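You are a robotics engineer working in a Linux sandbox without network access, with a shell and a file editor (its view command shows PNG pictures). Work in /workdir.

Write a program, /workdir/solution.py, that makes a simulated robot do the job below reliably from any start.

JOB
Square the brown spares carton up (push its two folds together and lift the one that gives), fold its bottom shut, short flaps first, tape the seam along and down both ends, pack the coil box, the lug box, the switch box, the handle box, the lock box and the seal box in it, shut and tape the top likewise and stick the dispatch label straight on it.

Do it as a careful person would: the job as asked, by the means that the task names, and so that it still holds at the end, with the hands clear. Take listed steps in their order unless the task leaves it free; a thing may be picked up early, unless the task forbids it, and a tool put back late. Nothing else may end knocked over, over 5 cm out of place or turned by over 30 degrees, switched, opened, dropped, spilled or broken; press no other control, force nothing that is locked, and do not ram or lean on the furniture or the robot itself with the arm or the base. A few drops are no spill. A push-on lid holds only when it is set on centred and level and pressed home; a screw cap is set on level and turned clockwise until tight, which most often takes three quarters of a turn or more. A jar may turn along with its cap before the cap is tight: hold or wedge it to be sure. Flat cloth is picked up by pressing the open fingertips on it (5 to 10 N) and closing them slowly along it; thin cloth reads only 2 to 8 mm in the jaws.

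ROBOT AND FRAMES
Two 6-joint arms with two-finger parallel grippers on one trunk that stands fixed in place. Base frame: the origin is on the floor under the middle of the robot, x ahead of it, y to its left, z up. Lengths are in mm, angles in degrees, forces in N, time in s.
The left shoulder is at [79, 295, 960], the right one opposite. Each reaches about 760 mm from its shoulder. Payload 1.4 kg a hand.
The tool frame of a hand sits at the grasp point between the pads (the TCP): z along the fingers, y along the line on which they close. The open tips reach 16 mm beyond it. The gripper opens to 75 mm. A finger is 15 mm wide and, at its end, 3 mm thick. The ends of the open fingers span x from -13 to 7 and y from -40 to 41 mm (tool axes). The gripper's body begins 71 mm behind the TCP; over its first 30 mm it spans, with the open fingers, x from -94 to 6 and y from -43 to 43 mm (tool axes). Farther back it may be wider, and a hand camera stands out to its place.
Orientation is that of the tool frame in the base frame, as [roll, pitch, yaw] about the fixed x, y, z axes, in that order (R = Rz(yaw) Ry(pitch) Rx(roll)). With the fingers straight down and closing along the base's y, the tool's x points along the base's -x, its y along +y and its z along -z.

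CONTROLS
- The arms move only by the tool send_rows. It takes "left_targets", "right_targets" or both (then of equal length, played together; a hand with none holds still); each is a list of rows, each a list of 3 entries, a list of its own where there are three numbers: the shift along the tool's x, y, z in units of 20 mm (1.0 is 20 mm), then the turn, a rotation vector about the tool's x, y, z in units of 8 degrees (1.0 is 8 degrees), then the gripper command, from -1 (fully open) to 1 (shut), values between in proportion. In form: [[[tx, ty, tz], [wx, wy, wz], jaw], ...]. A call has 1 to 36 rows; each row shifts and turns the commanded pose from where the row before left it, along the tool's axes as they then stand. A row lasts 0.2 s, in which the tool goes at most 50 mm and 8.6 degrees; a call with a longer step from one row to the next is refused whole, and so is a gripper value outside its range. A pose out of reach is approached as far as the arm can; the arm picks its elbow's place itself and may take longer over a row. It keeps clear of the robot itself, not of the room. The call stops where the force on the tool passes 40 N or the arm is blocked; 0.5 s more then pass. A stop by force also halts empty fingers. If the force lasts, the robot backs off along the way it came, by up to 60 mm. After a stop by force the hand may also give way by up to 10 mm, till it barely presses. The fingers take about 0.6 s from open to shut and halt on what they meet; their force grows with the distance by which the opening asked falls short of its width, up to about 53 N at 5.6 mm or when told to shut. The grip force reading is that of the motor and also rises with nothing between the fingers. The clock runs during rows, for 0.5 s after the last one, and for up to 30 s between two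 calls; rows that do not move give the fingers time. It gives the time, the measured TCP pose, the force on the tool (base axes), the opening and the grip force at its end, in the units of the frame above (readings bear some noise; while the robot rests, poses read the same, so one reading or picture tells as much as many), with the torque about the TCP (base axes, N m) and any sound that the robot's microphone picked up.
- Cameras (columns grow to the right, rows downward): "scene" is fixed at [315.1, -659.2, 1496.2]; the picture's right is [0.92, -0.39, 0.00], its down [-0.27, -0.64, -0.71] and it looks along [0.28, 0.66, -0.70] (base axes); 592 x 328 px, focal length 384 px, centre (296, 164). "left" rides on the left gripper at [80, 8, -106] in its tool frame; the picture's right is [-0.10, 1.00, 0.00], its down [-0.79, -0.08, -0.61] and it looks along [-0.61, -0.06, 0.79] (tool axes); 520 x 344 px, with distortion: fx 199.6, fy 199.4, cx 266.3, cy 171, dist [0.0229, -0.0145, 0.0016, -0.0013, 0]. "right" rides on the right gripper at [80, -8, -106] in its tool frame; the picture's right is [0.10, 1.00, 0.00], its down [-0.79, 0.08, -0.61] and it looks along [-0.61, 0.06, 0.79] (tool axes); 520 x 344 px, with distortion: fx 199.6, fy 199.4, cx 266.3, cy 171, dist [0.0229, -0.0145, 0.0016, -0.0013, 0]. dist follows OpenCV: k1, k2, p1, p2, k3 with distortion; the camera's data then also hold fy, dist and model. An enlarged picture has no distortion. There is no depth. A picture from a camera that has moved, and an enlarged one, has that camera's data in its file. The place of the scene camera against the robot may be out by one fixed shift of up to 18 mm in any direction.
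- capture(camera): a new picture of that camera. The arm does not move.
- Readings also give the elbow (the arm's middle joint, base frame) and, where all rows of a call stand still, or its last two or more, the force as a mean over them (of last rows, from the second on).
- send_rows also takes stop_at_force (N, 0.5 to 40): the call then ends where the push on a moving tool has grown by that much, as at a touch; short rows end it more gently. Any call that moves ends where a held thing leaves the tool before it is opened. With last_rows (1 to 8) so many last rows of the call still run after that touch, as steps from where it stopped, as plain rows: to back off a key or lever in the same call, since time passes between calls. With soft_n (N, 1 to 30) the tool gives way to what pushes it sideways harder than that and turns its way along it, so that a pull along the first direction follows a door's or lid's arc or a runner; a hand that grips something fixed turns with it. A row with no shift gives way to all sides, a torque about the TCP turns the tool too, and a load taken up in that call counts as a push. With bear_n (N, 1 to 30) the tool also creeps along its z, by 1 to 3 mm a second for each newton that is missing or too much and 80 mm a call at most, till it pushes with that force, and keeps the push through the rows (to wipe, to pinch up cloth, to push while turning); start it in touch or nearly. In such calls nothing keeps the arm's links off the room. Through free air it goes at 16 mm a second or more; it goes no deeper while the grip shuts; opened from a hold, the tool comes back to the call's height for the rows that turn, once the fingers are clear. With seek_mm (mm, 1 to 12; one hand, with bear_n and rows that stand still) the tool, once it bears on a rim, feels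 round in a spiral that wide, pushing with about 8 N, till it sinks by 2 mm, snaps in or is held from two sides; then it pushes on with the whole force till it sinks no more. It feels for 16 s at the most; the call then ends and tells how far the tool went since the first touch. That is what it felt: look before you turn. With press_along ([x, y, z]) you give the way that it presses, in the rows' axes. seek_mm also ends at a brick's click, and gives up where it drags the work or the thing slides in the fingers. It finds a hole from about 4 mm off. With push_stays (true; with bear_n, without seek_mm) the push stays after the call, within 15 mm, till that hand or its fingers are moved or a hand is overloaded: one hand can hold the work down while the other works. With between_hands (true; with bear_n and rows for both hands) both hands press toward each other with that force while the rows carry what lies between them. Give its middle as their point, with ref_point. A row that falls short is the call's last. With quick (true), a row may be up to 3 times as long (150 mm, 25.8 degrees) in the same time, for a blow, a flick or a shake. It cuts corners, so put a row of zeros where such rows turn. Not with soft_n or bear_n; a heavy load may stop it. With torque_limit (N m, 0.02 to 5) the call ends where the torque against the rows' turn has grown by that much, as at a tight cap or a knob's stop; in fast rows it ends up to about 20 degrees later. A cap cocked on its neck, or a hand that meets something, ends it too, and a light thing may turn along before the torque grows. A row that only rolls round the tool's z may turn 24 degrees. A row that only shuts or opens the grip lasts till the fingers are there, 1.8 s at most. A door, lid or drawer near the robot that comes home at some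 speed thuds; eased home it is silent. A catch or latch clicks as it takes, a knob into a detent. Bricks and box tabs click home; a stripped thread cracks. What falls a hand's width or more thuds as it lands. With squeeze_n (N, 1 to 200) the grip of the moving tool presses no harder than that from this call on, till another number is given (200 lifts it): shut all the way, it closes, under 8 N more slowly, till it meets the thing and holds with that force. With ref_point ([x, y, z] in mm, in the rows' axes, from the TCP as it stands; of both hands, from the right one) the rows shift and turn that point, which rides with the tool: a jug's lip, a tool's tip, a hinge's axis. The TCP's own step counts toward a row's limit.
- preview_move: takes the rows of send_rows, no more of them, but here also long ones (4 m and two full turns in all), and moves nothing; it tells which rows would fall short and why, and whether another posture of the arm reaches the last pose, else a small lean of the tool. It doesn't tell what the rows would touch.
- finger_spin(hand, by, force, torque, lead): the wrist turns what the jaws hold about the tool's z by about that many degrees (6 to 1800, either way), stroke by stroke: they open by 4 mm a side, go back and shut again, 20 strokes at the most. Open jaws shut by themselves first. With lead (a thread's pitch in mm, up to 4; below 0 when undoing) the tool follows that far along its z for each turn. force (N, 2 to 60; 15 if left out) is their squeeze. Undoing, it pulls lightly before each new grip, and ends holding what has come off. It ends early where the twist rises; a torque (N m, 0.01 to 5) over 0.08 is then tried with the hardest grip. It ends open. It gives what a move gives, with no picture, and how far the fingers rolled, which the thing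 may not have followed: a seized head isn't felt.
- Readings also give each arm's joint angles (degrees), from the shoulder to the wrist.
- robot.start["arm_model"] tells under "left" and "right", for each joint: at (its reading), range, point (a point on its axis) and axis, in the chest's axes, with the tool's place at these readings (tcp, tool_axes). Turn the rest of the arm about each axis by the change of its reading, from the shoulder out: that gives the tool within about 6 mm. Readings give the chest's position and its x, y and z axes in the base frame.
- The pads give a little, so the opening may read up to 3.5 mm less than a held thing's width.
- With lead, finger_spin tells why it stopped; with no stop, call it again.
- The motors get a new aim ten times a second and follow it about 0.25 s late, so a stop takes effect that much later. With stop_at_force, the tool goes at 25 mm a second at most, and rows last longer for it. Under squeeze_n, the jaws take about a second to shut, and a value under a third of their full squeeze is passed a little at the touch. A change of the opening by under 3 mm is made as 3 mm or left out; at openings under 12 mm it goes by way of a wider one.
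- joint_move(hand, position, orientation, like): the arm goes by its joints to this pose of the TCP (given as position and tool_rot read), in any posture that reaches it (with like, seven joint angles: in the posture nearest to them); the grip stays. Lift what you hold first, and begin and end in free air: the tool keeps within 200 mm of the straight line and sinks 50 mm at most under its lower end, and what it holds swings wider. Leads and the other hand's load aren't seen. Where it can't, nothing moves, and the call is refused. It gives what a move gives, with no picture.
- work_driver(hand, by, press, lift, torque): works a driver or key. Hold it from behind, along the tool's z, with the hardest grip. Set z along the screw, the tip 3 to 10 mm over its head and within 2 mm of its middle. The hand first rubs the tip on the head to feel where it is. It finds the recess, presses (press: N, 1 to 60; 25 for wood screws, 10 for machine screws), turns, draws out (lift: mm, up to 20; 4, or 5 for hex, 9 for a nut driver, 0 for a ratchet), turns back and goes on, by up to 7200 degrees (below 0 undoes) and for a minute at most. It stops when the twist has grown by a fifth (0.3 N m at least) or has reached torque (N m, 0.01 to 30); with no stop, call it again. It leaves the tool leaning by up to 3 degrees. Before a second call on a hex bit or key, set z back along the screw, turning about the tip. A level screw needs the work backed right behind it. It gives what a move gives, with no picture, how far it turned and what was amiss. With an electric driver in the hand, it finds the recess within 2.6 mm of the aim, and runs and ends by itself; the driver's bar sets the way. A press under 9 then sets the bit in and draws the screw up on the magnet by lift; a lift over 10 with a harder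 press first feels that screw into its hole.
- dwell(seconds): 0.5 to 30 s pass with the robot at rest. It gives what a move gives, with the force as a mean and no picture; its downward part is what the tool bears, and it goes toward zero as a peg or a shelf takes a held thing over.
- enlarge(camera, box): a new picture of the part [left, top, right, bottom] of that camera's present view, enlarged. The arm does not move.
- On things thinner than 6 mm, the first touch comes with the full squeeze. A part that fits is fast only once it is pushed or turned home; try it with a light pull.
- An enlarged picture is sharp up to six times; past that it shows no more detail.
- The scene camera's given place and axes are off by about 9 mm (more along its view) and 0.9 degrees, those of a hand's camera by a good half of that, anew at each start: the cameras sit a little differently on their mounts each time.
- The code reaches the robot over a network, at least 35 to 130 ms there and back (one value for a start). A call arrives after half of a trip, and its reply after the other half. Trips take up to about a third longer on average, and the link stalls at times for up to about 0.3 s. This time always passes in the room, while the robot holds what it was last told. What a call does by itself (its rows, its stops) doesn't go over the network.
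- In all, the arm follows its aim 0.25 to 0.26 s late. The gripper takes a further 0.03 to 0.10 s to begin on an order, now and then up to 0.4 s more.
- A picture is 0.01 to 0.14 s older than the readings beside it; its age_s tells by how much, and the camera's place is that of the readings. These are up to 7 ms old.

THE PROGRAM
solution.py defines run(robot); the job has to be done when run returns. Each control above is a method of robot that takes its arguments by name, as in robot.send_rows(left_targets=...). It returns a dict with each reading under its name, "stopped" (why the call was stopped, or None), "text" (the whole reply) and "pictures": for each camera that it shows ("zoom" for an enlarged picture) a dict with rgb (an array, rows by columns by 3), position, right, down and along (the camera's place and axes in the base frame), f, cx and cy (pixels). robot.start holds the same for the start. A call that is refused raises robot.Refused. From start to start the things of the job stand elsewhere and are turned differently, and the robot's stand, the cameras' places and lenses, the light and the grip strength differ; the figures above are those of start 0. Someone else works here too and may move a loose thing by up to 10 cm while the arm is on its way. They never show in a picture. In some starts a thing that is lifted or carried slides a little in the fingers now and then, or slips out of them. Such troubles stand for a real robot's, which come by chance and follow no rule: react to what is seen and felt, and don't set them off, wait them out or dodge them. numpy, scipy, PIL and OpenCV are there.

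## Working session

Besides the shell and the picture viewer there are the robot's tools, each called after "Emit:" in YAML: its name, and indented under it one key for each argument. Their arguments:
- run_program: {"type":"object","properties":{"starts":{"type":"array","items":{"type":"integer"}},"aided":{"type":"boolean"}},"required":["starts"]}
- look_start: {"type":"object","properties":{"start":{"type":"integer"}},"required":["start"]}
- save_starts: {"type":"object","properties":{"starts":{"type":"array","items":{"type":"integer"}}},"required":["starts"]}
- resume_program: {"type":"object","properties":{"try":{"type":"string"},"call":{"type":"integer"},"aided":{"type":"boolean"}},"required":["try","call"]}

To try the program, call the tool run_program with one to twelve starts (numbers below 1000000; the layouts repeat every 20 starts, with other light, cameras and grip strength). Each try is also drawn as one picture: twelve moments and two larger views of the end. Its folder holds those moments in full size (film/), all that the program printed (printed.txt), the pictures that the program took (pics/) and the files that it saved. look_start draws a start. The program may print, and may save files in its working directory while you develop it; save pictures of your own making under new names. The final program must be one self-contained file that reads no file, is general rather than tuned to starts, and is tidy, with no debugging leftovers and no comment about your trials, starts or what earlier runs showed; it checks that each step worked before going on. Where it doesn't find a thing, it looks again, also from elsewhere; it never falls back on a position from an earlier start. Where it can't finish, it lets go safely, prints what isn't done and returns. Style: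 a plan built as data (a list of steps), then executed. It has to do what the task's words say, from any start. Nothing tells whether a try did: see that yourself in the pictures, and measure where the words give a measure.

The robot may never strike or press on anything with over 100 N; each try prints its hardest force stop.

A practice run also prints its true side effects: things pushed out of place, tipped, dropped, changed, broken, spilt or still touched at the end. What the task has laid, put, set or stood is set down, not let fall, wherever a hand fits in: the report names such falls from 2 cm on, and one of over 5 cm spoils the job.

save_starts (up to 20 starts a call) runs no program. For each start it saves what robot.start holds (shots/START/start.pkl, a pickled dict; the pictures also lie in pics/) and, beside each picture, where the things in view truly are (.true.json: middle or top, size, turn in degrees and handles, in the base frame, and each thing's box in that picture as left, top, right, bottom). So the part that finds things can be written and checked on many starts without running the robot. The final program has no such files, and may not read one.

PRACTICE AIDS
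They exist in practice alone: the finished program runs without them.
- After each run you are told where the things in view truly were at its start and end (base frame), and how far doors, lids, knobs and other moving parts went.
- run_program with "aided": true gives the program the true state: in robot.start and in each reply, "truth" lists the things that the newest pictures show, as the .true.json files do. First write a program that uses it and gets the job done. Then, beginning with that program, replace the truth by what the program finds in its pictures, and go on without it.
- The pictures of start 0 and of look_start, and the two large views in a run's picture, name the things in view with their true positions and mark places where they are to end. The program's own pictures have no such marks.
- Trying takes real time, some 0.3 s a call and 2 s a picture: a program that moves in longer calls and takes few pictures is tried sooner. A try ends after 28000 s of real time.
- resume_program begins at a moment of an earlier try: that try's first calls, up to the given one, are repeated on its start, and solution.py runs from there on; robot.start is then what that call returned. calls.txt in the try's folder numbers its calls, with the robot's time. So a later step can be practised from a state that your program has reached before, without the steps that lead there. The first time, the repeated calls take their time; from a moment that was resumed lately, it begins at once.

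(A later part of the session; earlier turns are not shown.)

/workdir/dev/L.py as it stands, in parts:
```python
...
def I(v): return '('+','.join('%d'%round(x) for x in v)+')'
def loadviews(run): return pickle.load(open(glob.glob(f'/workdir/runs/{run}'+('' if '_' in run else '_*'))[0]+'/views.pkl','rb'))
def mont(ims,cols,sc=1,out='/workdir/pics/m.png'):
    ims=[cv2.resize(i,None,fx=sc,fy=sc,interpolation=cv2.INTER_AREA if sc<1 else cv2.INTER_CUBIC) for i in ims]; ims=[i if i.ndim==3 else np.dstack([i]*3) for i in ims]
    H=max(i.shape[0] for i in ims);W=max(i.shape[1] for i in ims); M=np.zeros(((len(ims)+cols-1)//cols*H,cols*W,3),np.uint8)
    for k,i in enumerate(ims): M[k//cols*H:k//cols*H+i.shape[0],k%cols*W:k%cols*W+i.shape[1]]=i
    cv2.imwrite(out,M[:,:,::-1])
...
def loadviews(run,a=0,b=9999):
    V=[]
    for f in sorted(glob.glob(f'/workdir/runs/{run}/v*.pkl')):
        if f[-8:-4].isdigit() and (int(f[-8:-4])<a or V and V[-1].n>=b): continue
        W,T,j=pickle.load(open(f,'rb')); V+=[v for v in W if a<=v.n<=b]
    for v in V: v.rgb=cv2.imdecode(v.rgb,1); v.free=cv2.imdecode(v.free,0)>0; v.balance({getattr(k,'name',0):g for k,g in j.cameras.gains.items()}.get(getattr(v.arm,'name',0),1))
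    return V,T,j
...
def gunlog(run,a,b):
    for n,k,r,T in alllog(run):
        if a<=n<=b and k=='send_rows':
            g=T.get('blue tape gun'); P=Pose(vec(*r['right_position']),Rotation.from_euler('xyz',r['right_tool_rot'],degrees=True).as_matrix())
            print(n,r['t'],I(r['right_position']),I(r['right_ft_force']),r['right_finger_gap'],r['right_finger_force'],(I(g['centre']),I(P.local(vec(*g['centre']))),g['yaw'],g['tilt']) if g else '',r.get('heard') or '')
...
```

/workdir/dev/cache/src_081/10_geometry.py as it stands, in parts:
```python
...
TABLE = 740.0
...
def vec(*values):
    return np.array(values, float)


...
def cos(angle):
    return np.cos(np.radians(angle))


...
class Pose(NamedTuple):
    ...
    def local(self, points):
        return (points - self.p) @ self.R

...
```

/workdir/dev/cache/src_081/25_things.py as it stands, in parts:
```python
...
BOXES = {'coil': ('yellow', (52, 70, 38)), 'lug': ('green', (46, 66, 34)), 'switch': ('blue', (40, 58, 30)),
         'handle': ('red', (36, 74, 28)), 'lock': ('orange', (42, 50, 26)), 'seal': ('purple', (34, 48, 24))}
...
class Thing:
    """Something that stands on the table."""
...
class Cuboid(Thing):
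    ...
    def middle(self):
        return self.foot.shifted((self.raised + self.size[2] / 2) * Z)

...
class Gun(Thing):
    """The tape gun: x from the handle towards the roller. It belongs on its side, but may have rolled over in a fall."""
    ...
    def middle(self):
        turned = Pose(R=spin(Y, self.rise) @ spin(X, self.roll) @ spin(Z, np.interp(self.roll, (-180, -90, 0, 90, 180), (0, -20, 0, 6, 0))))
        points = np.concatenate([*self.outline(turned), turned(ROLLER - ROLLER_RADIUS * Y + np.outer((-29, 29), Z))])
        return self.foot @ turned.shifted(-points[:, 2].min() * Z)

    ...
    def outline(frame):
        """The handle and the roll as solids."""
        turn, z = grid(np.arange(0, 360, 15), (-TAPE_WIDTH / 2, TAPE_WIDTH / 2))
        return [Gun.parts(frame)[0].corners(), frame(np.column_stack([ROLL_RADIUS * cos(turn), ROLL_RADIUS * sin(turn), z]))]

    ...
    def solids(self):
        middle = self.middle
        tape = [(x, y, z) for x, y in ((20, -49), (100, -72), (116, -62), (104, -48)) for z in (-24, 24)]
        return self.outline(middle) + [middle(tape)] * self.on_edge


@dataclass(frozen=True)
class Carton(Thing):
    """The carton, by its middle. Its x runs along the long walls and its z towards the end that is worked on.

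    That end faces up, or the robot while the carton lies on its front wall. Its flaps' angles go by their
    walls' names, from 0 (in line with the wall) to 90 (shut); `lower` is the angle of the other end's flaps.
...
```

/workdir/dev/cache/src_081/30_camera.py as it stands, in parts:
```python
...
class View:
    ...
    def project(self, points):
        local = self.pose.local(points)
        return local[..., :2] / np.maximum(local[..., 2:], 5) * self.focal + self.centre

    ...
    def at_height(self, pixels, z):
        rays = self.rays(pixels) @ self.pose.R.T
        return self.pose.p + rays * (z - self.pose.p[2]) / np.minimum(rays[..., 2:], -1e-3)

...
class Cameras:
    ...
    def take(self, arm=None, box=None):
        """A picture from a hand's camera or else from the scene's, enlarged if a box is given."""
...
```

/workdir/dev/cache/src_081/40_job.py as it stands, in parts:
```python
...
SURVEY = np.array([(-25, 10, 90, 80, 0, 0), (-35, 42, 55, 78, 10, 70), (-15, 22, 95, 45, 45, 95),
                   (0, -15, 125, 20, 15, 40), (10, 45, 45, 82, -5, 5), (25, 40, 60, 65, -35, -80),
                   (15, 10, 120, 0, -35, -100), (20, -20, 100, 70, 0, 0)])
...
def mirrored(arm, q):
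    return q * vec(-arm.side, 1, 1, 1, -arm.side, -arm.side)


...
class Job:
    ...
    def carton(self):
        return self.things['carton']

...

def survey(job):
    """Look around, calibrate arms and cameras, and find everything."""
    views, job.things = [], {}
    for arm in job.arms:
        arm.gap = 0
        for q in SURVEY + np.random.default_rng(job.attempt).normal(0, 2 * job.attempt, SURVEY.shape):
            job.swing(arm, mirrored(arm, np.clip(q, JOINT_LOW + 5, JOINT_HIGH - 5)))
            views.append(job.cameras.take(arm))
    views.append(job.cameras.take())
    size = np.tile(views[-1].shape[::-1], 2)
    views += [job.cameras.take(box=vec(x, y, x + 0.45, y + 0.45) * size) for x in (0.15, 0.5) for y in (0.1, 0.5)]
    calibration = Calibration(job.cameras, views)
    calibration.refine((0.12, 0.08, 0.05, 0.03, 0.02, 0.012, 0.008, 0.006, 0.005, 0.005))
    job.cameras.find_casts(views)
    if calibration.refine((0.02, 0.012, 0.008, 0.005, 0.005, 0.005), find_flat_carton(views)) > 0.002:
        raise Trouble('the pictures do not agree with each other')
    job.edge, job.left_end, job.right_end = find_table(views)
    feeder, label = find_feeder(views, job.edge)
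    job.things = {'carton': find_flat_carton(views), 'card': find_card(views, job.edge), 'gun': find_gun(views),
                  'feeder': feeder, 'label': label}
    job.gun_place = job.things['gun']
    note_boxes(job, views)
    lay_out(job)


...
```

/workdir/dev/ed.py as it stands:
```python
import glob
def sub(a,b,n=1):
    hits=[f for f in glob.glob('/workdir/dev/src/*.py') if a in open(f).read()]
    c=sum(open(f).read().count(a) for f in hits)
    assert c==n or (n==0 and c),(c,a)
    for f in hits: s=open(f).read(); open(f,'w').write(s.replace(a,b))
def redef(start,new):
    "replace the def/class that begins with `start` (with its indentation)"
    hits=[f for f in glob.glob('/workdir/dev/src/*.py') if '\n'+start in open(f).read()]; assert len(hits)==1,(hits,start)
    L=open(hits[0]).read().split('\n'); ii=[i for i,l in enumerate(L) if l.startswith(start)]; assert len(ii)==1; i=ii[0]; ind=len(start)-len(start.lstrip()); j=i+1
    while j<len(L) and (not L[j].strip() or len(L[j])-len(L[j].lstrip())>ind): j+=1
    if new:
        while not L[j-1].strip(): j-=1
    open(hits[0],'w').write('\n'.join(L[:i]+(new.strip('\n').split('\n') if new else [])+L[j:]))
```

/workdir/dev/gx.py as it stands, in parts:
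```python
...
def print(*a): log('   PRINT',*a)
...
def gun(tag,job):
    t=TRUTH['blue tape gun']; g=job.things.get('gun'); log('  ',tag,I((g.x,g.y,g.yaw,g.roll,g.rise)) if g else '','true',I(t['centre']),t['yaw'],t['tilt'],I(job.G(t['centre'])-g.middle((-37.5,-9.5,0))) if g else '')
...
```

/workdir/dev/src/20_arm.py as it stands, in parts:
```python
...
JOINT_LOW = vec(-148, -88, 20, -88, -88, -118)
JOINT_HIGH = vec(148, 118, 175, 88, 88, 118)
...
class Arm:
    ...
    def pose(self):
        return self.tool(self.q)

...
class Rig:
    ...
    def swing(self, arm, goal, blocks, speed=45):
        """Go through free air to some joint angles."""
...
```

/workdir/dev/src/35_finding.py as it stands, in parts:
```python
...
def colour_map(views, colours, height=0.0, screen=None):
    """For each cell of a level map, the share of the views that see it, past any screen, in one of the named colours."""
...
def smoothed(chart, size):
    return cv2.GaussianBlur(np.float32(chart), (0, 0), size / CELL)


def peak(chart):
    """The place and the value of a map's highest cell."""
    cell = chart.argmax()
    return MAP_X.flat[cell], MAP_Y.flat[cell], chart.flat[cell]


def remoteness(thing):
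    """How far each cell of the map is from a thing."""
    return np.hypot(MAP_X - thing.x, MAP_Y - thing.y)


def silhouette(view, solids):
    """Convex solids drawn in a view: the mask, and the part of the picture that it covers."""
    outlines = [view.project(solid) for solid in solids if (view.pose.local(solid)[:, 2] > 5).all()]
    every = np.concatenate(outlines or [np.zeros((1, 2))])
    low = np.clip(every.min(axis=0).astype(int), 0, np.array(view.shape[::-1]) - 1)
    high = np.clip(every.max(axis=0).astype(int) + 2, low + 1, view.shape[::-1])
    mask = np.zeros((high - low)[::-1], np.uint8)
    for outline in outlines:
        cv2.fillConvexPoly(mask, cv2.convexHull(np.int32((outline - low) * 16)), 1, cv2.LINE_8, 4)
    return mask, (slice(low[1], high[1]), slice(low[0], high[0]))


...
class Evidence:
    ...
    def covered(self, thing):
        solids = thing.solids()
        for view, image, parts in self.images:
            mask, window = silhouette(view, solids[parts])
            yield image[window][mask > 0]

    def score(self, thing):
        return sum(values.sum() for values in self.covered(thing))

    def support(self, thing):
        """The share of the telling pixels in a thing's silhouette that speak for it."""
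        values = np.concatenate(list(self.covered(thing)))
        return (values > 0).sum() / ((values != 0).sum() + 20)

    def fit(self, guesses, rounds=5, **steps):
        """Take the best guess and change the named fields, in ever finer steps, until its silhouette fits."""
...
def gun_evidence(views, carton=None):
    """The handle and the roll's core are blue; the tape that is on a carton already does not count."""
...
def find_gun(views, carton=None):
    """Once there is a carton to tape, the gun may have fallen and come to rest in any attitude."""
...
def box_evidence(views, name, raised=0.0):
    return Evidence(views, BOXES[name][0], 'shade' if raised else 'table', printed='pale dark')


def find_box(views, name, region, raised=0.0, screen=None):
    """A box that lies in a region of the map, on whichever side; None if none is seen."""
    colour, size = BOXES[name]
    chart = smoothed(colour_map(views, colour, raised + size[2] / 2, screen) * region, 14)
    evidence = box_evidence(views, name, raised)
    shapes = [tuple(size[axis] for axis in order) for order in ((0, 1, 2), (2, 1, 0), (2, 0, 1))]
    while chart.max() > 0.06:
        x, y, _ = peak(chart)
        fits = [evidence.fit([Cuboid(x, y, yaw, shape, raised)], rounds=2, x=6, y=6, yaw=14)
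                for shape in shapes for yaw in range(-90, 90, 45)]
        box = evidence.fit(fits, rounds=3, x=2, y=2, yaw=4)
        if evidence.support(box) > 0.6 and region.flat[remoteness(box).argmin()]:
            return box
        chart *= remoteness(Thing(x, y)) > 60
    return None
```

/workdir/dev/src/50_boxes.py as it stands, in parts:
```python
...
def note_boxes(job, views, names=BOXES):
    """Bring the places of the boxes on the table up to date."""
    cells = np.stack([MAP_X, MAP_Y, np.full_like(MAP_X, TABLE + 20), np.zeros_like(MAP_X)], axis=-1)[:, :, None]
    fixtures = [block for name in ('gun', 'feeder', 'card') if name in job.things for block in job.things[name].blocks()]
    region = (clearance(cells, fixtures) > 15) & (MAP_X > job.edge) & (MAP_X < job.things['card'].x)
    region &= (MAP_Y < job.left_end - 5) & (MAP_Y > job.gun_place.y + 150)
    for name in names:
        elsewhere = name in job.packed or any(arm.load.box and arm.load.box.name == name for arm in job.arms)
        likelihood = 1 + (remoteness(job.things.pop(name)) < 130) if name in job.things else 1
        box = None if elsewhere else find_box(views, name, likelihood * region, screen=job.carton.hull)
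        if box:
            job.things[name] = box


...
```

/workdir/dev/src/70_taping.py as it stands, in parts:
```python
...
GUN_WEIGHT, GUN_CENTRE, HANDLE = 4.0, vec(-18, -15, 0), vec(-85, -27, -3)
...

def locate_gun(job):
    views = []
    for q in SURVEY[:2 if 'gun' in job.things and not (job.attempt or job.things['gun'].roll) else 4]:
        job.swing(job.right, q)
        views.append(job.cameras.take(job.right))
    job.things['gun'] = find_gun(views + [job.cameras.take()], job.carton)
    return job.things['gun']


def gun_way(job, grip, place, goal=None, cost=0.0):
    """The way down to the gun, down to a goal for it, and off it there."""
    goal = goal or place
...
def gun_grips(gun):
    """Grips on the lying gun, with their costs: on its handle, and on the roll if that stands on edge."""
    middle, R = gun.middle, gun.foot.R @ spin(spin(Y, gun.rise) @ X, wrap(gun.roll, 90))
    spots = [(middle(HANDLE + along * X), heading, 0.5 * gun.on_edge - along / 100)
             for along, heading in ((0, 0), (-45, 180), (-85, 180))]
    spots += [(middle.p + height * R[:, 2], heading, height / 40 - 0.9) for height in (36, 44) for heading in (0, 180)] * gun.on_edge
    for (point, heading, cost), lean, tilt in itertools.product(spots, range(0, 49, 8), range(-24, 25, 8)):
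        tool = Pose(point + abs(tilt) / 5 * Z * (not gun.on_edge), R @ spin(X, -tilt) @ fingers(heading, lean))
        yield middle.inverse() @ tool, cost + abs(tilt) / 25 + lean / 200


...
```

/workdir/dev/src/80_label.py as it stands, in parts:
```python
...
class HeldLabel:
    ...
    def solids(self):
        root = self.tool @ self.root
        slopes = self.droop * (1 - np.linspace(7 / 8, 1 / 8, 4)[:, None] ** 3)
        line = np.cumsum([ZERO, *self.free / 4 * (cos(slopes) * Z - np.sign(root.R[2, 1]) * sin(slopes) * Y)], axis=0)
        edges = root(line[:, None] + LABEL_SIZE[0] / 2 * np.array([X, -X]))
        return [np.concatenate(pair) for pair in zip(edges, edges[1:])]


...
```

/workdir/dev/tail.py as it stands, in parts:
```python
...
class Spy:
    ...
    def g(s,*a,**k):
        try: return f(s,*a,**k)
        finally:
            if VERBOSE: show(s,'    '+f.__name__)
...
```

View /workdir/pics/m.png

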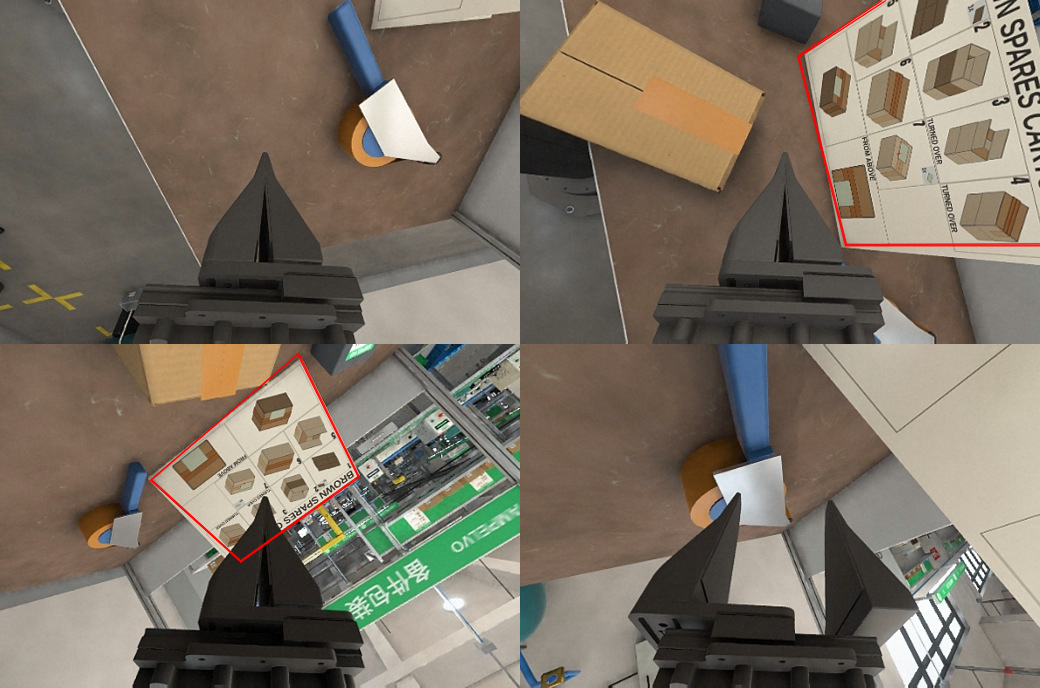

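```bash
cd /workdir/dev; cat > y_.py <<'E'
from ed import *
sub('''    spots = [(middle(HANDLE + along * X), heading, 0.5 * gun.on_edge - along / 100)
             for along, heading in ((0, 0), (-45, 180), (-85, 180))]''','''    plate = 28 * (cos(gun.roll) < -0.7)    # upside down, the side plate covers so much more of the handle
    spots = [(middle(HANDLE + along * X), heading, 0.5 * gun.on_edge - along / 100)
             for along, heading in ((-plate, 0), (-45, 180), (-85, 180))]''')
redef("def find_box(",'''
def find_box(views, name, region, raised=0.0, screen=None, shape=None):
    """A box that lies in a region of the map, on whichever side but more likely in a given shape; None if none is seen."""
    colour, size = BOXES[name]
    chart = smoothed(colour_map(views, colour, raised + size[2] / 2, screen) * region, 14)
    evidence = box_evidence(views, name, raised)
    shapes = [tuple(size[axis] for axis in order) for order in ((0, 1, 2), (2, 1, 0), (2, 0, 1))]
    while chart.max() > 0.06:
        (x, y, _), fits = peak(chart), []
        for each in shapes:
            rough = [evidence.fit([Cuboid(x, y, yaw, each, raised)], rounds=2, x=6, y=6, yaw=14) for yaw in range(-90, 90, 45)]
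            fits.append(evidence.fit(rough, rounds=3, x=2, y=2, yaw=4))
        box = max(fits, key=lambda fit: evidence.score(fit) * (1 + 0.12 * (fit.size == shape)))
        if evidence.support(box) > 0.6 and region.flat[remoteness(box).argmin()]:
            return box
        chart *= remoteness(Thing(x, y)) > 60
    return None
''')
sub('''        likelihood = 1 + (remoteness(job.things.pop(name)) < 130) if name in job.things else 1
        box = None if elsewhere else find_box(views, name, likelihood * region, screen=job.carton.hull)''','''        known = job.things.pop(name, None)
        likelihood, shape = (1 + (remoteness(known) < 130), known.size) if known else (1, None)
        box = None if elsewhere else find_box(views, name, likelihood * region, screen=job.carton.hull, shape=shape)''')
E
python y_.py; python b.py go 081_start50:711:27 081_start56:1077
```

```text
smoke ok enlarge
```

Emit:
resume_program:
  try: "081_start50"
  call: 711
  aided: true

```text
start 50: the program ran to its end; ended at 1453 s after 142 calls; force stops 0; side effects: none; picture: runs/085_start50/film.png
truly, at the start (base frame, mm): brown spares carton middle [419.0, -220.0, 742.0], turned -73.0 degrees; coil box middle [455.0, 224.0, 759.0], turned -151.0 degrees; brown spares carton inside top [376.0, -233.0, 818.0], turned -73.0 degrees; lug box middle [335.0, 205.0, 757.0], turned 51.0 degrees; switch box middle [329.0, -35.0, 755.0], turned 64.0 degrees; handle box middle [565.0, 228.0, 754.0], turned 178.0 degrees; lock box middle [326.0, 67.0, 753.0], turned -156.0 degrees; seal box middle [410.0, -6.0, 752.0], turned 52.0 degrees; dispatch label middle [556.0, 57.0, 815.0], turned -76.0 degrees; brown spares carton left bottom flap middle [327.0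, -211.0, 748.0], turned to 0.0 degrees (shut 90.0, open 0.0); brown spares carton front bottom flap middle [334.0, -246.0, 742.0], turned to 0.0 degrees (shut 90.0, open 0.0); brown spares carton left wall middle [409.0, -187.0, 748.0], turned to 2.0 degrees (shut 90.0, open 0.0); brown spares carton left top flap middle [490.0, -162.0, 748.0], turned to 0.0 degrees (shut 90.0, open 0.0); brown spares carton back bottom flap middle [377.0, -389.0, 751.0], turned to 0.0 degrees (shut 90.0, open 0.0); brown spares carton front top flap middle [504.0, -195.0, 742.0], turned to 0.0 degrees (shut 90.0, open 0.0); brown spares carton back wall middle [462.0, -364.0, 751.0], turned to 178.0 degrees (shut 90.0, open 0.0)
truly, at the end (base frame, mm): brown spares carton middle [467.0, -65.0, 792.0], turned -90.0 degrees; lug box middle [423.0, -72.0, 762.0], turned 1.0 degrees; switch box middle [358.0, 8.0, 762.0], turned -1.0 degrees; handle box middle [420.0, 4.0, 761.0], turned -1.0 degrees; seal box middle [423.0, -141.0, 759.0], turned -1.0 degrees; dispatch label middle [556.0, 57.0, 815.0], turned -76.0 degrees; brown spares carton left top flap middle [392.0, 5.0, 841.0], turned to 87.0 degrees (shut 90.0, open 0.0); brown spares carton back top flap middle [314.0, -72.0, 881.0], turned to 0.4 degrees (shut 90.0, open 0.0); brown spares carton right top flap middle [389.0, -142.0, 840.0], turned to 88.5 degrees (shut 90.0, open 0.0); brown spares carton left wall middle [390.0, 43.0, 792.0], turned to 87.5 degrees (shut 90.0, open 0.0); brown spares carton right wall middle [390.0, -180.0, 792.0], turned to 87.5 degrees (shut 90.0, open 0.0); brown spares carton front top flap middle [467.0, -65.0, 881.0], turned to -0.9 degrees (shut 90.0, open 0.0); brown spares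 carton back wall middle [313.0, -72.0, 792.0], turned to 92.5 degrees (shut 90.0, open 0.0); brown spares carton left bottom flap middle [392.0, 5.0, 745.0], turned to 89.7 degrees (shut 90.0, open 0.0); label feeder middle [581.0, 63.0, 777.0], turned -76.0 degrees; brown spares carton back bottom flap middle [352.0, -72.0, 742.0], turned to 90.1 degrees (shut 90.0, open 0.0)
truly, parts that move: brown spares carton left bottom flap turns from 90 (shut) to 0 (open) degrees: 0 at the start, 0 to 89.9 on the way, 89.7 at the end; brown spares carton front bottom flap turns from 90 (shut) to 0 (open) degrees: 0 at the start, 0 to 90.2 on the way, 90.2 at the end; brown spares carton left wall turns from 90 (shut) to 0 (open) degrees: 2 at the start, 2 to 87.5 on the way, 87.5 at the end; brown spares carton left top flap turns from 90 (shut) to 0 (open) degrees: 0 at the start, -0.1 to 143.5 on the way, 87 at the end; brown spares carton back bottom flap turns from 90 (shut) to 0 (open) degrees: 0 at the start, 0 to 90.2 on the way, 90.1 at the end; brown spares carton front top flap turns from 90 (shut) to 0 (open) degrees: 0 at the start, -0.9 to 0 on the way, -0.9 at the end; brown spares carton back wall turns from 90 (shut) to 0 (open) degrees: 178 at the start, 92.5 to 178 on the way, 92.5 at the end; brown spares carton right top flap turns from 90 (shut) to 0 (open) degrees: -0 at the start, -1.6 to 146.1 on the way, 88.5 at the end
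```

Emit:
resume_program:
  try: "081_start56"
  call: 1077
  aided: true

```text
start 56: the program ran to its end; ended at 2038 s after 141 calls; force stops 0; side effects: none; picture: runs/086_start56/film.png
truly, at the start (base frame, mm): brown spares carton middle [464.0, -155.0, 742.0], turned -75.0 degrees; coil box middle [353.0, 147.0, 759.0], turned -43.0 degrees; brown spares carton inside top [421.0, -166.0, 818.0], turned -75.0 degrees; lug box middle [633.0, -68.0, 757.0], turned -168.0 degrees; switch box middle [626.0, 253.0, 755.0], turned -7.0 degrees; handle box middle [536.0, 66.0, 754.0], turned 10.0 degrees; lock box middle [410.0, 17.0, 753.0], turned 170.0 degrees; seal box middle [458.0, 133.0, 752.0], turned -40.0 degrees; dispatch label middle [657.0, 107.0, 815.0], turned -112.0 degrees; brown spares carton left bottom flap middle [373.0, -143.0, 748.0], turned to 0.0 degrees (shut 90.0, open 0.0); brown spares carton front bottom flap middle [378.0, -178.0, 742.0], turned to 0.0 degrees (shut 90.0, open 0.0); brown spares carton left wall middle [455.0, -121.0, 748.0], turned to 2.0 degrees (shut 90.0, open 0.0); brown spares carton back bottom flap middle [417.0, -323.0, 751.0], turned to 0.0 degrees (shut 90.0, open 0.0); brown spares carton left top flap middle [537.0, -99.0, 748.0], turned to 0.0 degrees (shut 90.0, open 0.0); brown spares carton back wall middle [503.0, -300.0, 751.0], turned to 178.0 degrees (shut 90.0, open 0.0); brown spares carton front top flap middle [550.0, -132.0, 742.0], turned to 0.0 degrees (shut 90.0, open 0.0)
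truly, at the end (base frame, mm): brown spares carton middle [472.0, -66.0, 792.0], turned -36.0 degrees; dispatch label middle [657.0, 107.0, 815.0], turned -112.0 degrees; brown spares carton back top flap middle [404.0, -160.0, 843.0], turned to 90.3 degrees (shut 90.0, open 0.0); brown spares carton back wall middle [382.0, -191.0, 792.0], turned to 89.9 degrees (shut 90.0, open 0.0); brown spares carton left top flap middle [367.0, -86.0, 839.0], turned to 90.2 degrees (shut 90.0, open 0.0); brown spares carton right top flap middle [487.0, -171.0, 839.0], turned to 90.4 degrees (shut 90.0, open 0.0); brown spares carton front top flap middle [449.0, -97.0, 843.0], turned to 90.0 degrees (shut 90.0, open 0.0); brown spares carton left wall middle [336.0, -64.0, 792.0], turned to 90.1 degrees (shut 90.0, open 0.0); brown spares carton right wall middle [518.0, -194.0, 792.0], turned to 90.1 degrees (shut 90.0, open 0.0)
truly, parts that move: brown spares carton left bottom flap turns from 90 (shut) to 0 (open) degrees: 0 at the start, 0 to 89.7 on the way, 89.7 at the end; brown spares carton front bottom flap turns from 90 (shut) to 0 (open) degrees: 0 at the start, 0 to 0 on the way, 0 at the end; brown spares carton left wall turns from 90 (shut) to 0 (open) degrees: 2 at the start, 2 to 90.1 on the way, 90.1 at the end; brown spares carton back bottom flap turns from 90 (shut) to 0 (open) degrees: 0 at the start, 0 to 0 on the way, 0 at the end; brown spares carton left top flap turns from 90 (shut) to 0 (open) degrees: 0 at the start, 0 to 90.2 on the way, 90.2 at the end; brown spares carton back wall turns from 90 (shut) to 0 (open) degrees: 178 at the start, 89.9 to 178 on the way, 89.9 at the end; brown spares carton front top flap turns from 90 (shut) to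 0 (open) degrees: 0 at the start, 0 to 90 on the way, 90 at the end; brown spares carton back top flap turns from 90 (shut) to 0 (open) degrees: 90.3 at the start, 90.3 to 90.3 on the way, 90.3 at the end
FAILED 31 tape the left half of the top
```

```bash
cd /workdir/dev; grep -E "between|felt" /workdir/runs/085_start50/log.txt | cut -c1-150; grep "carton err" /workdir/runs/085_start50/log.txt | tail -1; N=20 W=230 ./sm 085 086
```

```text
   between 0.9511766772040745
   between 0.9341489744512415
   between 0.9869375907111756
   felt 84.75550791627556 88.86545330070312
   carton err (1,-3) in: co(4,-33,-3)2/(0,-35) lu(7,33,-3)1/(4,31) sw(-73,-32,-1)-1/(-72,-32) ha(-69,30,-1)-1/(-74,28) lo(78,-31,-1)0/(76,-33) se(76,33,-1)-1/(73,32)
# 085_start50
== 24 pack the lock box  #711
  !! 739 1289.7 {'stopped': 'stopped in row 6 (left hand): the held thing left the tool; the commanded pose is now the measured one', 'heard': 'thud'}
   EXC act Trouble('stopped in row 6 (left hand): the held thing left the tool; the commanded pose is now the measured one') #741 ['pack', 'put_box', 'begin', 'swing', 'swing', 'send']
   seen (375,-64,-89) corner 88  (0,0,0,0) | true lw=87 c(469,-63,792) -89 90
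   NOT OK
== 26 fold the short top flaps  #833
FINISHED real 209 s
# 086_start56
== 31 tape the left half of the top  #1077
   EXC act Trouble('the tape gun is not in view') #1139 ['tape', 'fetch_gun', 'locate_gun', 'find_gun']
   seen (422,-137,-36) corner 89  (90,90,90,90) | true bt=90 ft=90 lt=90 lw=90 rt=90 c(472,-66,792) -36 90
   NOT OK
== 31 tape the left half of the top AGAIN 1 #1152
   EXC act Trouble('the tape gun is not in view') #1161 ['tape', 'fetch_gun', 'locate_gun', 'find_gun']
   seen (423,-137,-36) corner 89  (90,90,90,90) | true bt=90 ft=90 lt=90 lw=90 rt=90 c(472,-66,792) -36 90
   NOT OK
== 31 tape the left half of the top AGAIN 2 #1174
   EXC act Trouble('the tape gun is not in view') #1183 ['tape', 'fetch_gun', 'locate_gun', 'find_gun']
   seen (423,-137,-36) corner 89  (90,90,90,90) | true bt=90 ft=90 lt=90 lw=90 rt=90 c(472,-66,792) -36 90
   NOT OK
== 31 tape the left half of the top AGAIN 3 #1196
   EXC act Trouble('the tape gun is not in view') #1205 ['tape', 'fetch_gun', 'locate_gun', 'find_gun']
   seen (423,-137,-36) corner 89  (90,90,90,90) | true bt=90 ft=90 lt=90 lw=90 rt=90 c(472,-66,792) -36 90
   NOT OK
FAILED
```

```bash
cd /workdir/dev; cat > x_.py <<'E'
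exec(open('L.py').read())
gunlog('086_start56',1089,1134)
V,T,j=loadviews('086_start56',1100,1139); print([(v.n,getattr(v.arm,'name','s')[0]) for v in V]); print(j.things.get('gun'),j.edge,j.gun_place)
mont([v.rgb for v in V][-8:],4,.65)
E
python x_.py | sed 's/np.float64//g'
```

```text
1090 1833.7 (655,-470,794) (2,0,0) 61.5 0.0 ('(684,-534,767)', '(-54,-20,48)', -60.0, 176) 
1091 1834.5 (654,-469,786) (-1,0,-1) 61.5 0.1 ('(684,-534,767)', '(-59,-16,43)', -60.0, 176) 
1092 1835.3 (656,-468,788) (-2,0,0) 61.5 0.0 ('(684,-534,767)', '(-58,-19,43)', -60.0, 176) 
1093 1836.1 (657,-469,790) (2,-1,0) 61.5 0.0 ('(684,-534,767)', '(-56,-21,44)', -60.0, 176) 
1094 1837.7 (656,-469,793) (0,0,6) 26.2 53.2 ('(682,-535,769)', '(-56,-23,44)', -62.0, 173) 
1095 1839.7 (656,-470,851) (0,0,-4) 21.8 52.4 ('(685,-537,818)', '(-54,-23,54)', -62.0, 156) 
1096 1844.7 (422,-612,855) (1,0,-3) 21.8 53.4 ('(505,-583,850)', '(-70,5,54)', 33.0, 128) 
1097 1846.3 (420,-611,802) (0,-1,-4) 21.8 53.0 ('(504,-582,798)', '(-71,4,54)', 33.0, 128) 
1098 1847.1 (421,-612,802) (0,1,-4) 21.8 53.0 ('(505,-583,798)', '(-70,5,54)', 33.0, 128) 
1099 1847.9 (423,-613,802) (-1,0,-4) 21.8 53.2 ('(507,-585,798)', '(-69,4,55)', 33.0, 127) 
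1100 1849.2 (426,-616,799) (-1,1,-2) 21.8 53.0 ('(511,-588,795)', '(-70,5,56)', 32.0, 126) 
1101 1851.4 (424,-616,794) (1,2,1) 21.8 52.9 ('(511,-585,788)', '(-73,4,57)', 33.0, 126) 
1102 1853.0 (424,-615,793) (-2,0,0) 61.8 0.2 ('(524,-594,767)', '(-66,15,80)', 36.0, 176) 
1103 1854.4 (391,-554,807) (1,-1,-1) 61.8 0.0 ('(524,-594,767)', '(-37,-15,139)', 36.0, 176) 
1104 1859.1 (324,-414,994) (0,0,0) 61.8 0.2 ('(524,-592,767)', '(-243,-80,239)', 35.0, 176) 
1106 1862.5 (487,-501,960) (-2,2,-1) 61.8 0.0 ('(523,-592,767)', '(-105,20,189)', 34.0, 176) 
1108 1864.8 (512,-260,1001) (0,0,0) 61.8 0.1 ('(523,-592,767)', '(-399,49,-56)', 34.0, 176) 
1110 1869.5 (424,-222,1027) (-1,1,-2) 61.8 0.1 ('(523,-591,767)', '(-167,-414,118)', 33.0, 176) 
1113 1878.7 (450,-627,847) (-1,1,0) 61.8 0.0 ('(521,-589,768)', '(-76,1,84)', 32.0, 175) 
1114 1879.8 (447,-625,843) (-2,3,0) 61.8 0.0 ('(522,-589,767)', '(-79,-4,80)', 31.0, 175) 
1115 1880.6 (448,-626,843) (2,-2,0) 61.8 0.0 ('(522,-589,767)', '(-79,-3,80)', 31.0, 175) 
1116 1881.4 (446,-626,840) (0,0,0) 61.8 0.1 ('(522,-590,767)', '(-80,-6,77)', 31.0, 176) 
1118 1883.3 (446,-629,782) (0,0,2) 61.8 0.0 ('(522,-590,767)', '(-85,-4,18)', 30.0, 176) 
1119 1884.2 (447,-630,780) (-1,0,1) 61.8 0.1 ('(522,-590,767)', '(-85,-3,16)', 30.0, 176) 
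1120 1885.0 (445,-629,778) (-2,0,2) 61.8 0.0 ('(522,-590,767)', '(-85,-4,15)', 30.0, 176) 
1121 1885.8 (444,-630,776) (-4,1,3) 61.8 0.3 ('(522,-590,767)', '(-87,-4,13)', 30.0, 176) 
1122 1887.5 (443,-629,775) (-1,-1,2) 21.8 52.9 ('(522,-590,767)', '(-87,-5,12)', 31.0, 176) 
1123 1889.5 (446,-624,837) (2,-1,-4) 21.8 53.1 ('(523,-584,827)', '(-86,-5,14)', 32.0, 176) 
1124 1893.2 (421,-615,858) (0,0,-4) 21.8 53.4 ('(501,-581,867)', '(-87,3,9)', 31.0, 105) 
1125 1894.8 (420,-615,799) (0,0,-3) 21.8 52.9 ('(500,-580,808)', '(-88,3,9)', 31.0, 105) 
1126 1895.6 (422,-615,799) (0,0,-4) 21.8 53.0 ('(502,-580,808)', '(-88,3,9)', 31.0, 105) 
1127 1896.8 (422,-615,788) (-1,0,-3) 21.8 53.3 ('(502,-580,797)', '(-87,3,8)', 31.0, 104) 
1128 1898.6 (419,-614,778) (-1,0,-1) 21.8 52.6 ('(500,-578,789)', '(-89,1,8)', 31.0, 106) 
1129 1900.0 (419,-617,794) (-1,0,3) 61.5 0.0 ('(499,-575,788)', '(-89,20,4)', 31.0, 99) 
1130 1901.4 (389,-555,801) (0,0,0) 61.8 0.0 ('(487,-552,786)', '(-84,18,50)', 28.0, 90) 
1131 1905.7 (324,-414,994) (0,-2,1) 61.8 0.1 ('(487,-552,786)', '(-194,-58,218)', 28.0, 90) 
1133 1909.0 (485,-501,960) (0,0,-1) 61.8 0.1 ('(487,-552,786)', '(-71,-20,165)', 28.0, 90) 
[(1105, 'r'), (1107, 'r'), (1109, 'r'), (1111, 'r'), (1112, 's'), (1117, 'r'), (1132, 'r'), (1134, 'r'), (1136, 'r'), (1138, 'r'), (1139, 's')]
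Gun(x=(521.5), y=(-575.5), yaw=(28.0), roll=105, rise=0) 296.0 Gun(x=(571.5), y=(-625.5), yaw=(8.0), roll=0, rise=0)
```

View /workdir/pics/m.png

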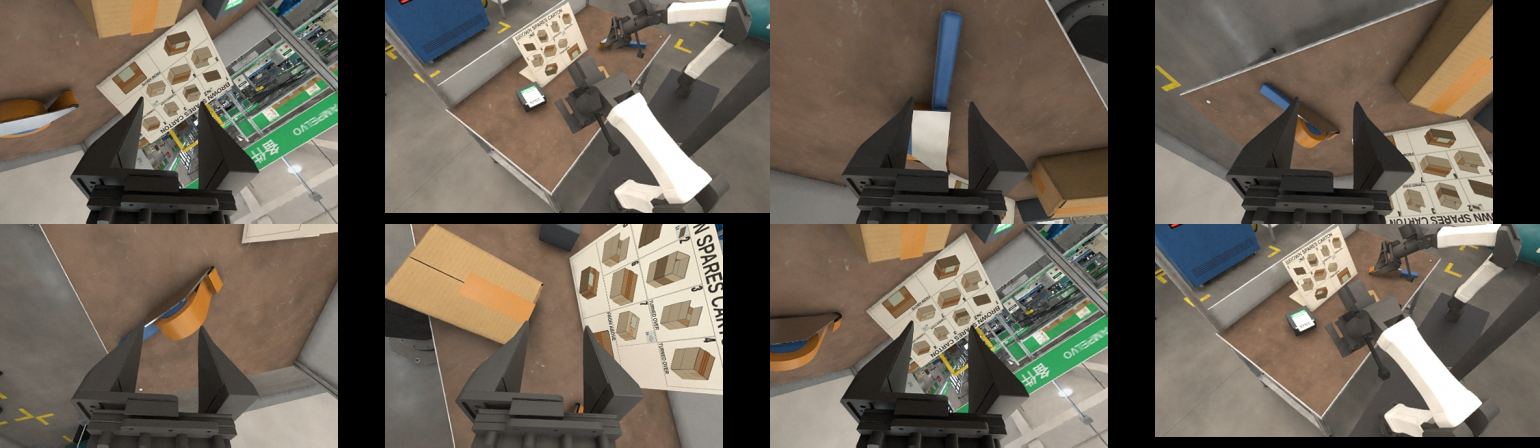

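```bash
cd /workdir/dev; cat gset.py; cat > x_.py <<'E'
exec(open('L.py').read())
V,T,j=loadviews('086_start56',1132,1139); views=V; carton=j.carton
evidence = gun_evidence(views, carton)
ring, core = colour_map(views, 'tape', 53), colour_map(views, 'blue', 53)
spots = [peak(smoothed(core, 16) * smoothed(ring, 36) * smoothed(ring + core, 30) ** 2)[:2],peak(smoothed(ring, 25) ** 2 * smoothed(core, 80))[:2]]
print(spots,I(j.G(vec(*T['blue tape gun']['centre']))),T['blue tape gun'])
attitudes = [(0, 0)] + [(180, 0), (90, 0), (90, 40), (-90, 0), (-90, 35), (-90, 68)] * bool(carton)
fits = [evidence.fit([Gun(*spot, yaw + turn, *attitude) for turn in range(0, 90, 6)], rounds=2, x=10, y=10, yaw=5) for spot, attitude, yaw in itertools.product(spots, attitudes, range(-180, 180, 90))]
fits.sort(key=lambda f:-evidence.score(f))
for f in fits[:6]: print(f,evidence.score(f),round(evidence.support(f),2))
ims=[]
for v,img,parts in [evidence.images[k] for k in(0,1,3,5,6,8)]:
    im=np.dstack([np.uint8(127+127*img)]*3)
    for s in fits[0].solids()[parts]: cv2.polylines(im,[cv2.convexHull(np.int32(v.project(s)))],True,(255,0,0),1)
    ims.append(im)
mont(ims,3,.7)
E
python x_.py | sed 's/np.float64//g'
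```

```text
exec(open('L.py').read())
def cases(runs):
    for run in runs:
        Lg=alllog(run); G={}; g=None
        for n,k,r,T in Lg: g=T.get('blue tape gun',g); G[n]=g
        ks={n:k for n,k,r,T in Lg}
        for n in ks:
            if n>45 and [ks.get(n-i) for i in range(9)]==['capture']+['capture','send_rows']*4:
                V,T,j=loadviews(run,n-7,n)
                if all(v.arm and v.arm.name=='right' for v in V[:4]) and not V[4].arm: yield run,n,V,G[n],j
if sys.argv[0]=='gset.py':
  for run,n,V,t,j in cases([os.path.basename(d) for a in sys.argv[1:] for d in sorted(glob.glob(f'../runs/{a}*'))]):
    t0=time.time()
    try:
        g=find_gun(V,j.carton); e=norm(j.G(t['handles'][0])-g.middle((-131,-27,0))),norm(j.G(t['centre'])-g.middle((-37.5,-9.5,0))); s='%s e%s s%.2f'%(I((g.x,g.y,g.yaw,g.roll,g.rise)),I(e),gun_evidence(V).support(g))
    except Trouble as e: s=str(e)
    print(run[9:],n,s,'%.0fs'%(time.time()-t0))
[((530.0), (-568.0)), ((542.0), (-584.0))] (474,-560,786) {'name': 'blue tape gun', 'centre': [487.0, -552.0, 786.0], 'size': [307.0, 125.0, 58.0], 'yaw': 28.0, 'tilt': 90, 'foot_top_z': [706.0, 865.0], 'handles': [[406.0, -594.0, 758.0]]}
Gun(x=(517.0), y=(-559.0), yaw=(21.0), roll=90, rise=0) 3364.0 0.61
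Gun(x=(515.0), y=(-553.0), yaw=(23.0), roll=90, rise=0) 3325.0 0.61
Gun(x=(517.0), y=(-559.0), yaw=(21.5), roll=90, rise=0) 3323.0 0.61
Gun(x=(515.0), y=(-553.0), yaw=(24.0), roll=90, rise=0) 3271.0 0.6
Gun(x=(532.0), y=(-624.0), yaw=(90.0), roll=-90, rise=35) 2407.0 0.64
Gun(x=(532.0), y=(-624.0), yaw=(89.0), roll=-90, rise=35) 2396.0 0.63
```

View /workdir/pics/m.png

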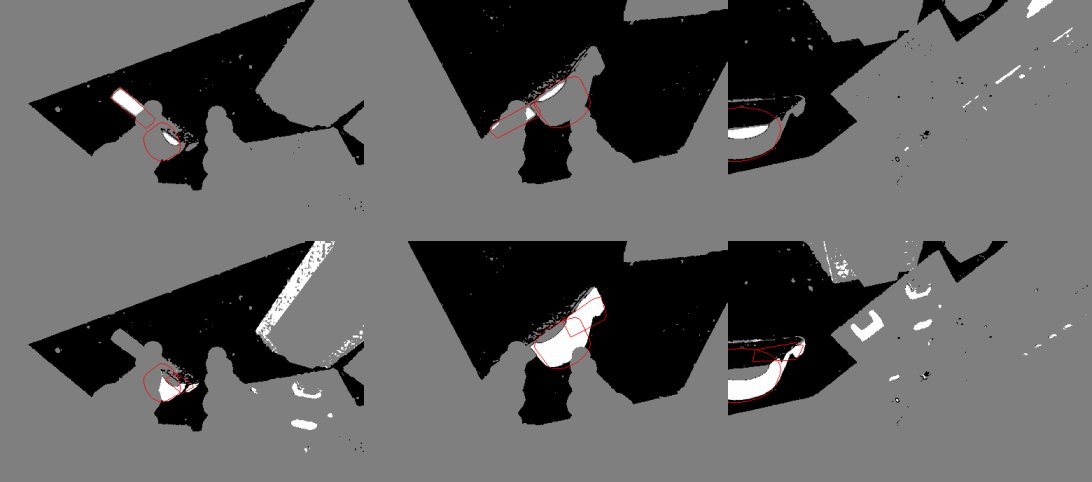

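```bash
cd /workdir/dev; cat > x_.py <<'E'
exec(open('L.py').read())
V,T,j=loadviews('083_start56',1079,1086); g=find_gun(V,j.carton); v=V[1]
print(g,[I(g.middle.local(v.at_height(vec(*p),TABLE+55))) for p in ((359,98),(391,81),(419,113),(440,156),(434,162),(388,152))])
E
python x_.py | sed 's/np.float64//g'; (OMP_NUM_THREADS=1 python gset.py 081 083 086 > o1 2>&1); cat o1
```

```text
Gun(x=(679.5), y=(-583.0), yaw=(-60.875), roll=180, rise=0) ['(-83,7,-26)', '(-73,-39,-26)', '(2,-61,-26)', '(114,-73,-26)', '(119,-61,-26)', '(35,2,-26)']
47 337 (493,-488,135,-90,0) e(3,1) s0.96 4s
47 346 (493,-487,-225,-90,0) e(2,1) s0.96 4s
47 368 (508,-509,72,-90,0) e(2,2) s0.95 3s
47 377 (507,-509,72,-90,0) e(2,1) s0.94 3s
47 399 (469,-550,-66,0,0) e(2,2) s0.93 3s
47 408 (469,-550,-66,0,0) e(2,2) s0.93 3s
47 432 (510,-520,32,0,0) e(1,1) s0.94 3s
47 968 (341,-591,60,-90,0) e(2,1) s0.97 3s
47 990 (470,-550,-67,0,0) e(3,2) s0.94 3s
47 1016 (510,-518,32,0,0) e(0,2) s0.94 3s
53 349 (566,-592,51,0,0) e(5,4) s0.94 4s
53 374 (560,-567,29,0,0) e(4,3) s0.93 3s
53 408 (438,-545,88,-90,0) e(3,3) s0.95 3s
53 436 (528,-562,-100,0,0) e(1,3) s0.93 3s
53 1065 (334,-587,66,-90,0) e(3,2) s0.92 3s
53 1089 (510,-566,-97,0,0) e(1,3) s0.93 3s
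53 1122 (510,-571,-122,0,0) e(4,5) s0.92 3s
53 1147 (548,-559,32,0,0) e(4,2) s0.95 3s
56 1059 (458,-543,79,-90,0) e(2,3) s0.97 3s
56 1086 (446,-540,79,-90,0) e(2,2) s0.97 3s
56 1119 (566,-562,-87,-90,0) e(3,4) s0.80 4s
56 1141 (568,-565,-87,-90,0) e(6,7) s0.79 4s
56 1163 (567,-562,-87,-90,0) e(4,5) s0.80 4s
62 949 (448,-560,75,-90,0) e(2,2) s0.97 3s
62 971 (489,-579,-96,0,0) e(2,5) s0.93 3s
56 1086 (680,-583,-61,180,0) e(9,3) s0.89 3s
56 1117 (684,-585,-67,180,0) e(9,3) s0.91 3s
56 1147 (688,-586,-70,180,0) e(9,3) s0.92 3s
56 1181 (690,-586,-70,180,0) e(9,5) s0.91 3s
56 1086 (681,-586,-60,180,0) e(9,3) s0.88 3s
56 1112 (548,-588,32,180,0) e(8,4) s0.90 4s
56 1139 the tape gun is not in view 4s
56 1161 the tape gun is not in view 4s
56 1183 the tape gun is not in view 3s
56 1205 the tape gun is not in view 3s
```

```bash
cd /workdir/dev; cat > y_.py <<'E'
from ed import *
sub('''        return self.outline(middle) + [middle(tape)] * self.on_edge
''','''        return self.outline(middle) + [middle(tape)] * self.on_edge

    def screens(self, camera):
        """The side plate, which mirrors the table, if it is turned towards a camera."""
        middle = self.middle
        plate = [(x, y, -27) for x, y in ((-80, 5), (-72, -40), (2, -61), (114, -73), (119, -61), (35, 2))]
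        return [middle(plate)] if middle.local(camera)[2] < -27 else []
''')
sub('''def silhouette(view, solids):
    """Convex solids drawn in a view: the mask, and the part of the picture that it covers."""''','''def silhouette(view, solids, screens=()):
    """Convex solids drawn in a view, behind any screens: the mask, and the part of the picture that it covers."""''')
sub('''    for outline in outlines:
        cv2.fillConvexPoly(mask, cv2.convexHull(np.int32((outline - low) * 16)), 1, cv2.LINE_8, 4)
''','''    for value, shapes in ((1, outlines), (0, map(view.project, screens))):
        for shape in shapes:
            cv2.fillConvexPoly(mask, cv2.convexHull(np.int32((shape - low) * 16)), value, cv2.LINE_8, 4)
''')
sub('''            mask, window = silhouette(view, solids[parts])
''','''            mask, window = silhouette(view, solids[parts], thing.screens(view.pose.p) if isinstance(thing, Gun) else ())
''')
redef("def locate_gun(",'''
def locate_gun(job):
    """Look for the gun, from more and other places if it is not known to lie on its side."""
    tidy = 'gun' in job.things and not (job.attempt or job.things['gun'].roll)
    views, job.right.gap = [], 0
    for q in lookouts(job)[:2 if tidy else 4][::1 if tidy else -1]:
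        job.swing(job.right, q)
        views.append(job.cameras.take(job.right))
    job.things['gun'] = find_gun(views + [job.cameras.take()], job.carton)
    return job.things['gun']
''')
sub('''        for q in SURVEY + np.random.default_rng(job.attempt).normal(0, 2 * job.attempt, SURVEY.shape):
            job.swing(arm, mirrored(arm, np.clip(q, JOINT_LOW + 5, JOINT_HIGH - 5)))
''','''        for q in lookouts(job):
            job.swing(arm, mirrored(arm, q))
''')
sub('''def survey(job):
''','''def lookouts(job):
    """The postures of the survey, varied a little after a failure."""
    scatter = np.random.default_rng(job.attempt).normal(0, min(2 * job.attempt, 5), SURVEY.shape)
    return np.clip(SURVEY + scatter, JOINT_LOW + 5, JOINT_HIGH - 5)


def survey(job):
''')
E
python y_.py; (OMP_NUM_THREADS=1 python gset.py 081 083 086 > o2 2>&1); paste o2 <(awk '{print $4,$5}' o1)
```

```text
47 337 (493,-488,134,-90,0) e(3,1) s0.97 12s	e(3,1) s0.96
47 346 (493,-487,-225,-90,0) e(2,1) s0.97 11s	e(2,1) s0.96
47 368 (508,-509,72,-90,0) e(2,2) s0.95 11s	e(2,2) s0.95
47 377 (507,-509,72,-90,0) e(2,1) s0.94 11s	e(2,1) s0.94
47 399 (469,-550,-66,0,0) e(2,2) s0.93 11s	e(2,2) s0.93
47 408 (469,-550,-66,0,0) e(2,2) s0.93 12s	e(2,2) s0.93
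47 432 (510,-520,32,0,0) e(1,1) s0.94 11s	e(1,1) s0.94
47 968 (341,-591,60,-90,0) e(2,1) s0.97 11s	e(2,1) s0.97
47 990 (470,-550,-67,0,0) e(3,2) s0.94 12s	e(3,2) s0.94
47 1016 (510,-518,32,0,0) e(0,2) s0.94 11s	e(0,2) s0.94
53 349 (566,-592,51,0,0) e(5,4) s0.94 12s	e(5,4) s0.94
53 374 (560,-567,29,0,0) e(4,3) s0.93 11s	e(4,3) s0.93
53 408 (438,-545,88,-90,0) e(3,3) s0.95 11s	e(3,3) s0.95
53 436 (528,-562,-100,0,0) e(1,3) s0.93 10s	e(1,3) s0.93
53 1065 (334,-588,65,-90,0) e(3,2) s0.96 10s	e(3,2) s0.92
53 1089 (510,-566,-97,0,0) e(1,3) s0.93 10s	e(1,3) s0.93
53 1122 (510,-571,-122,0,0) e(4,5) s0.92 11s	e(4,5) s0.92
53 1147 (548,-559,32,0,0) e(4,2) s0.95 11s	e(4,2) s0.95
56 1059 (458,-543,79,-90,0) e(2,3) s0.97 10s	e(2,3) s0.97
56 1086 (446,-540,79,-90,0) e(2,2) s0.97 10s	e(2,2) s0.97
56 1119 (564,-562,-88,-90,0) e(3,3) s0.90 12s	e(3,4) s0.80
56 1141 (564,-562,-88,-90,0) e(3,3) s0.90 12s	e(6,7) s0.79
56 1163 (565,-562,-87,-90,0) e(3,3) s0.91 13s	e(4,5) s0.80
62 949 (448,-560,75,-90,0) e(2,2) s0.97 10s	e(2,2) s0.97
62 971 (489,-579,-96,0,0) e(2,5) s0.93 10s	e(2,5) s0.93
56 1086 (680,-585,-61,180,0) e(8,3) s0.89 11s	e(9,3) s0.89
56 1117 (684,-585,-67,180,0) e(9,3) s0.91 11s	e(9,3) s0.91
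56 1147 (689,-586,-70,180,0) e(8,3) s0.92 10s	e(9,3) s0.92
56 1181 (690,-586,-70,180,0) e(9,5) s0.91 10s	e(9,5) s0.91
56 1086 (681,-586,-60,180,0) e(9,3) s0.88 11s	e(9,3) s0.88
56 1112 (548,-587,10,0,0) e(9,7) s0.87 12s	e(8,4) s0.90
56 1139 (511,-546,26,90,0) e(5,5) s0.94 12s	tape gun
56 1161 (511,-547,26,90,0) e(5,5) s0.94 12s	tape gun
56 1183 (511,-548,26,90,0) e(6,6) s0.94 12s	tape gun
56 1205 (511,-546,26,90,0) e(5,5) s0.94 12s	tape gun
```

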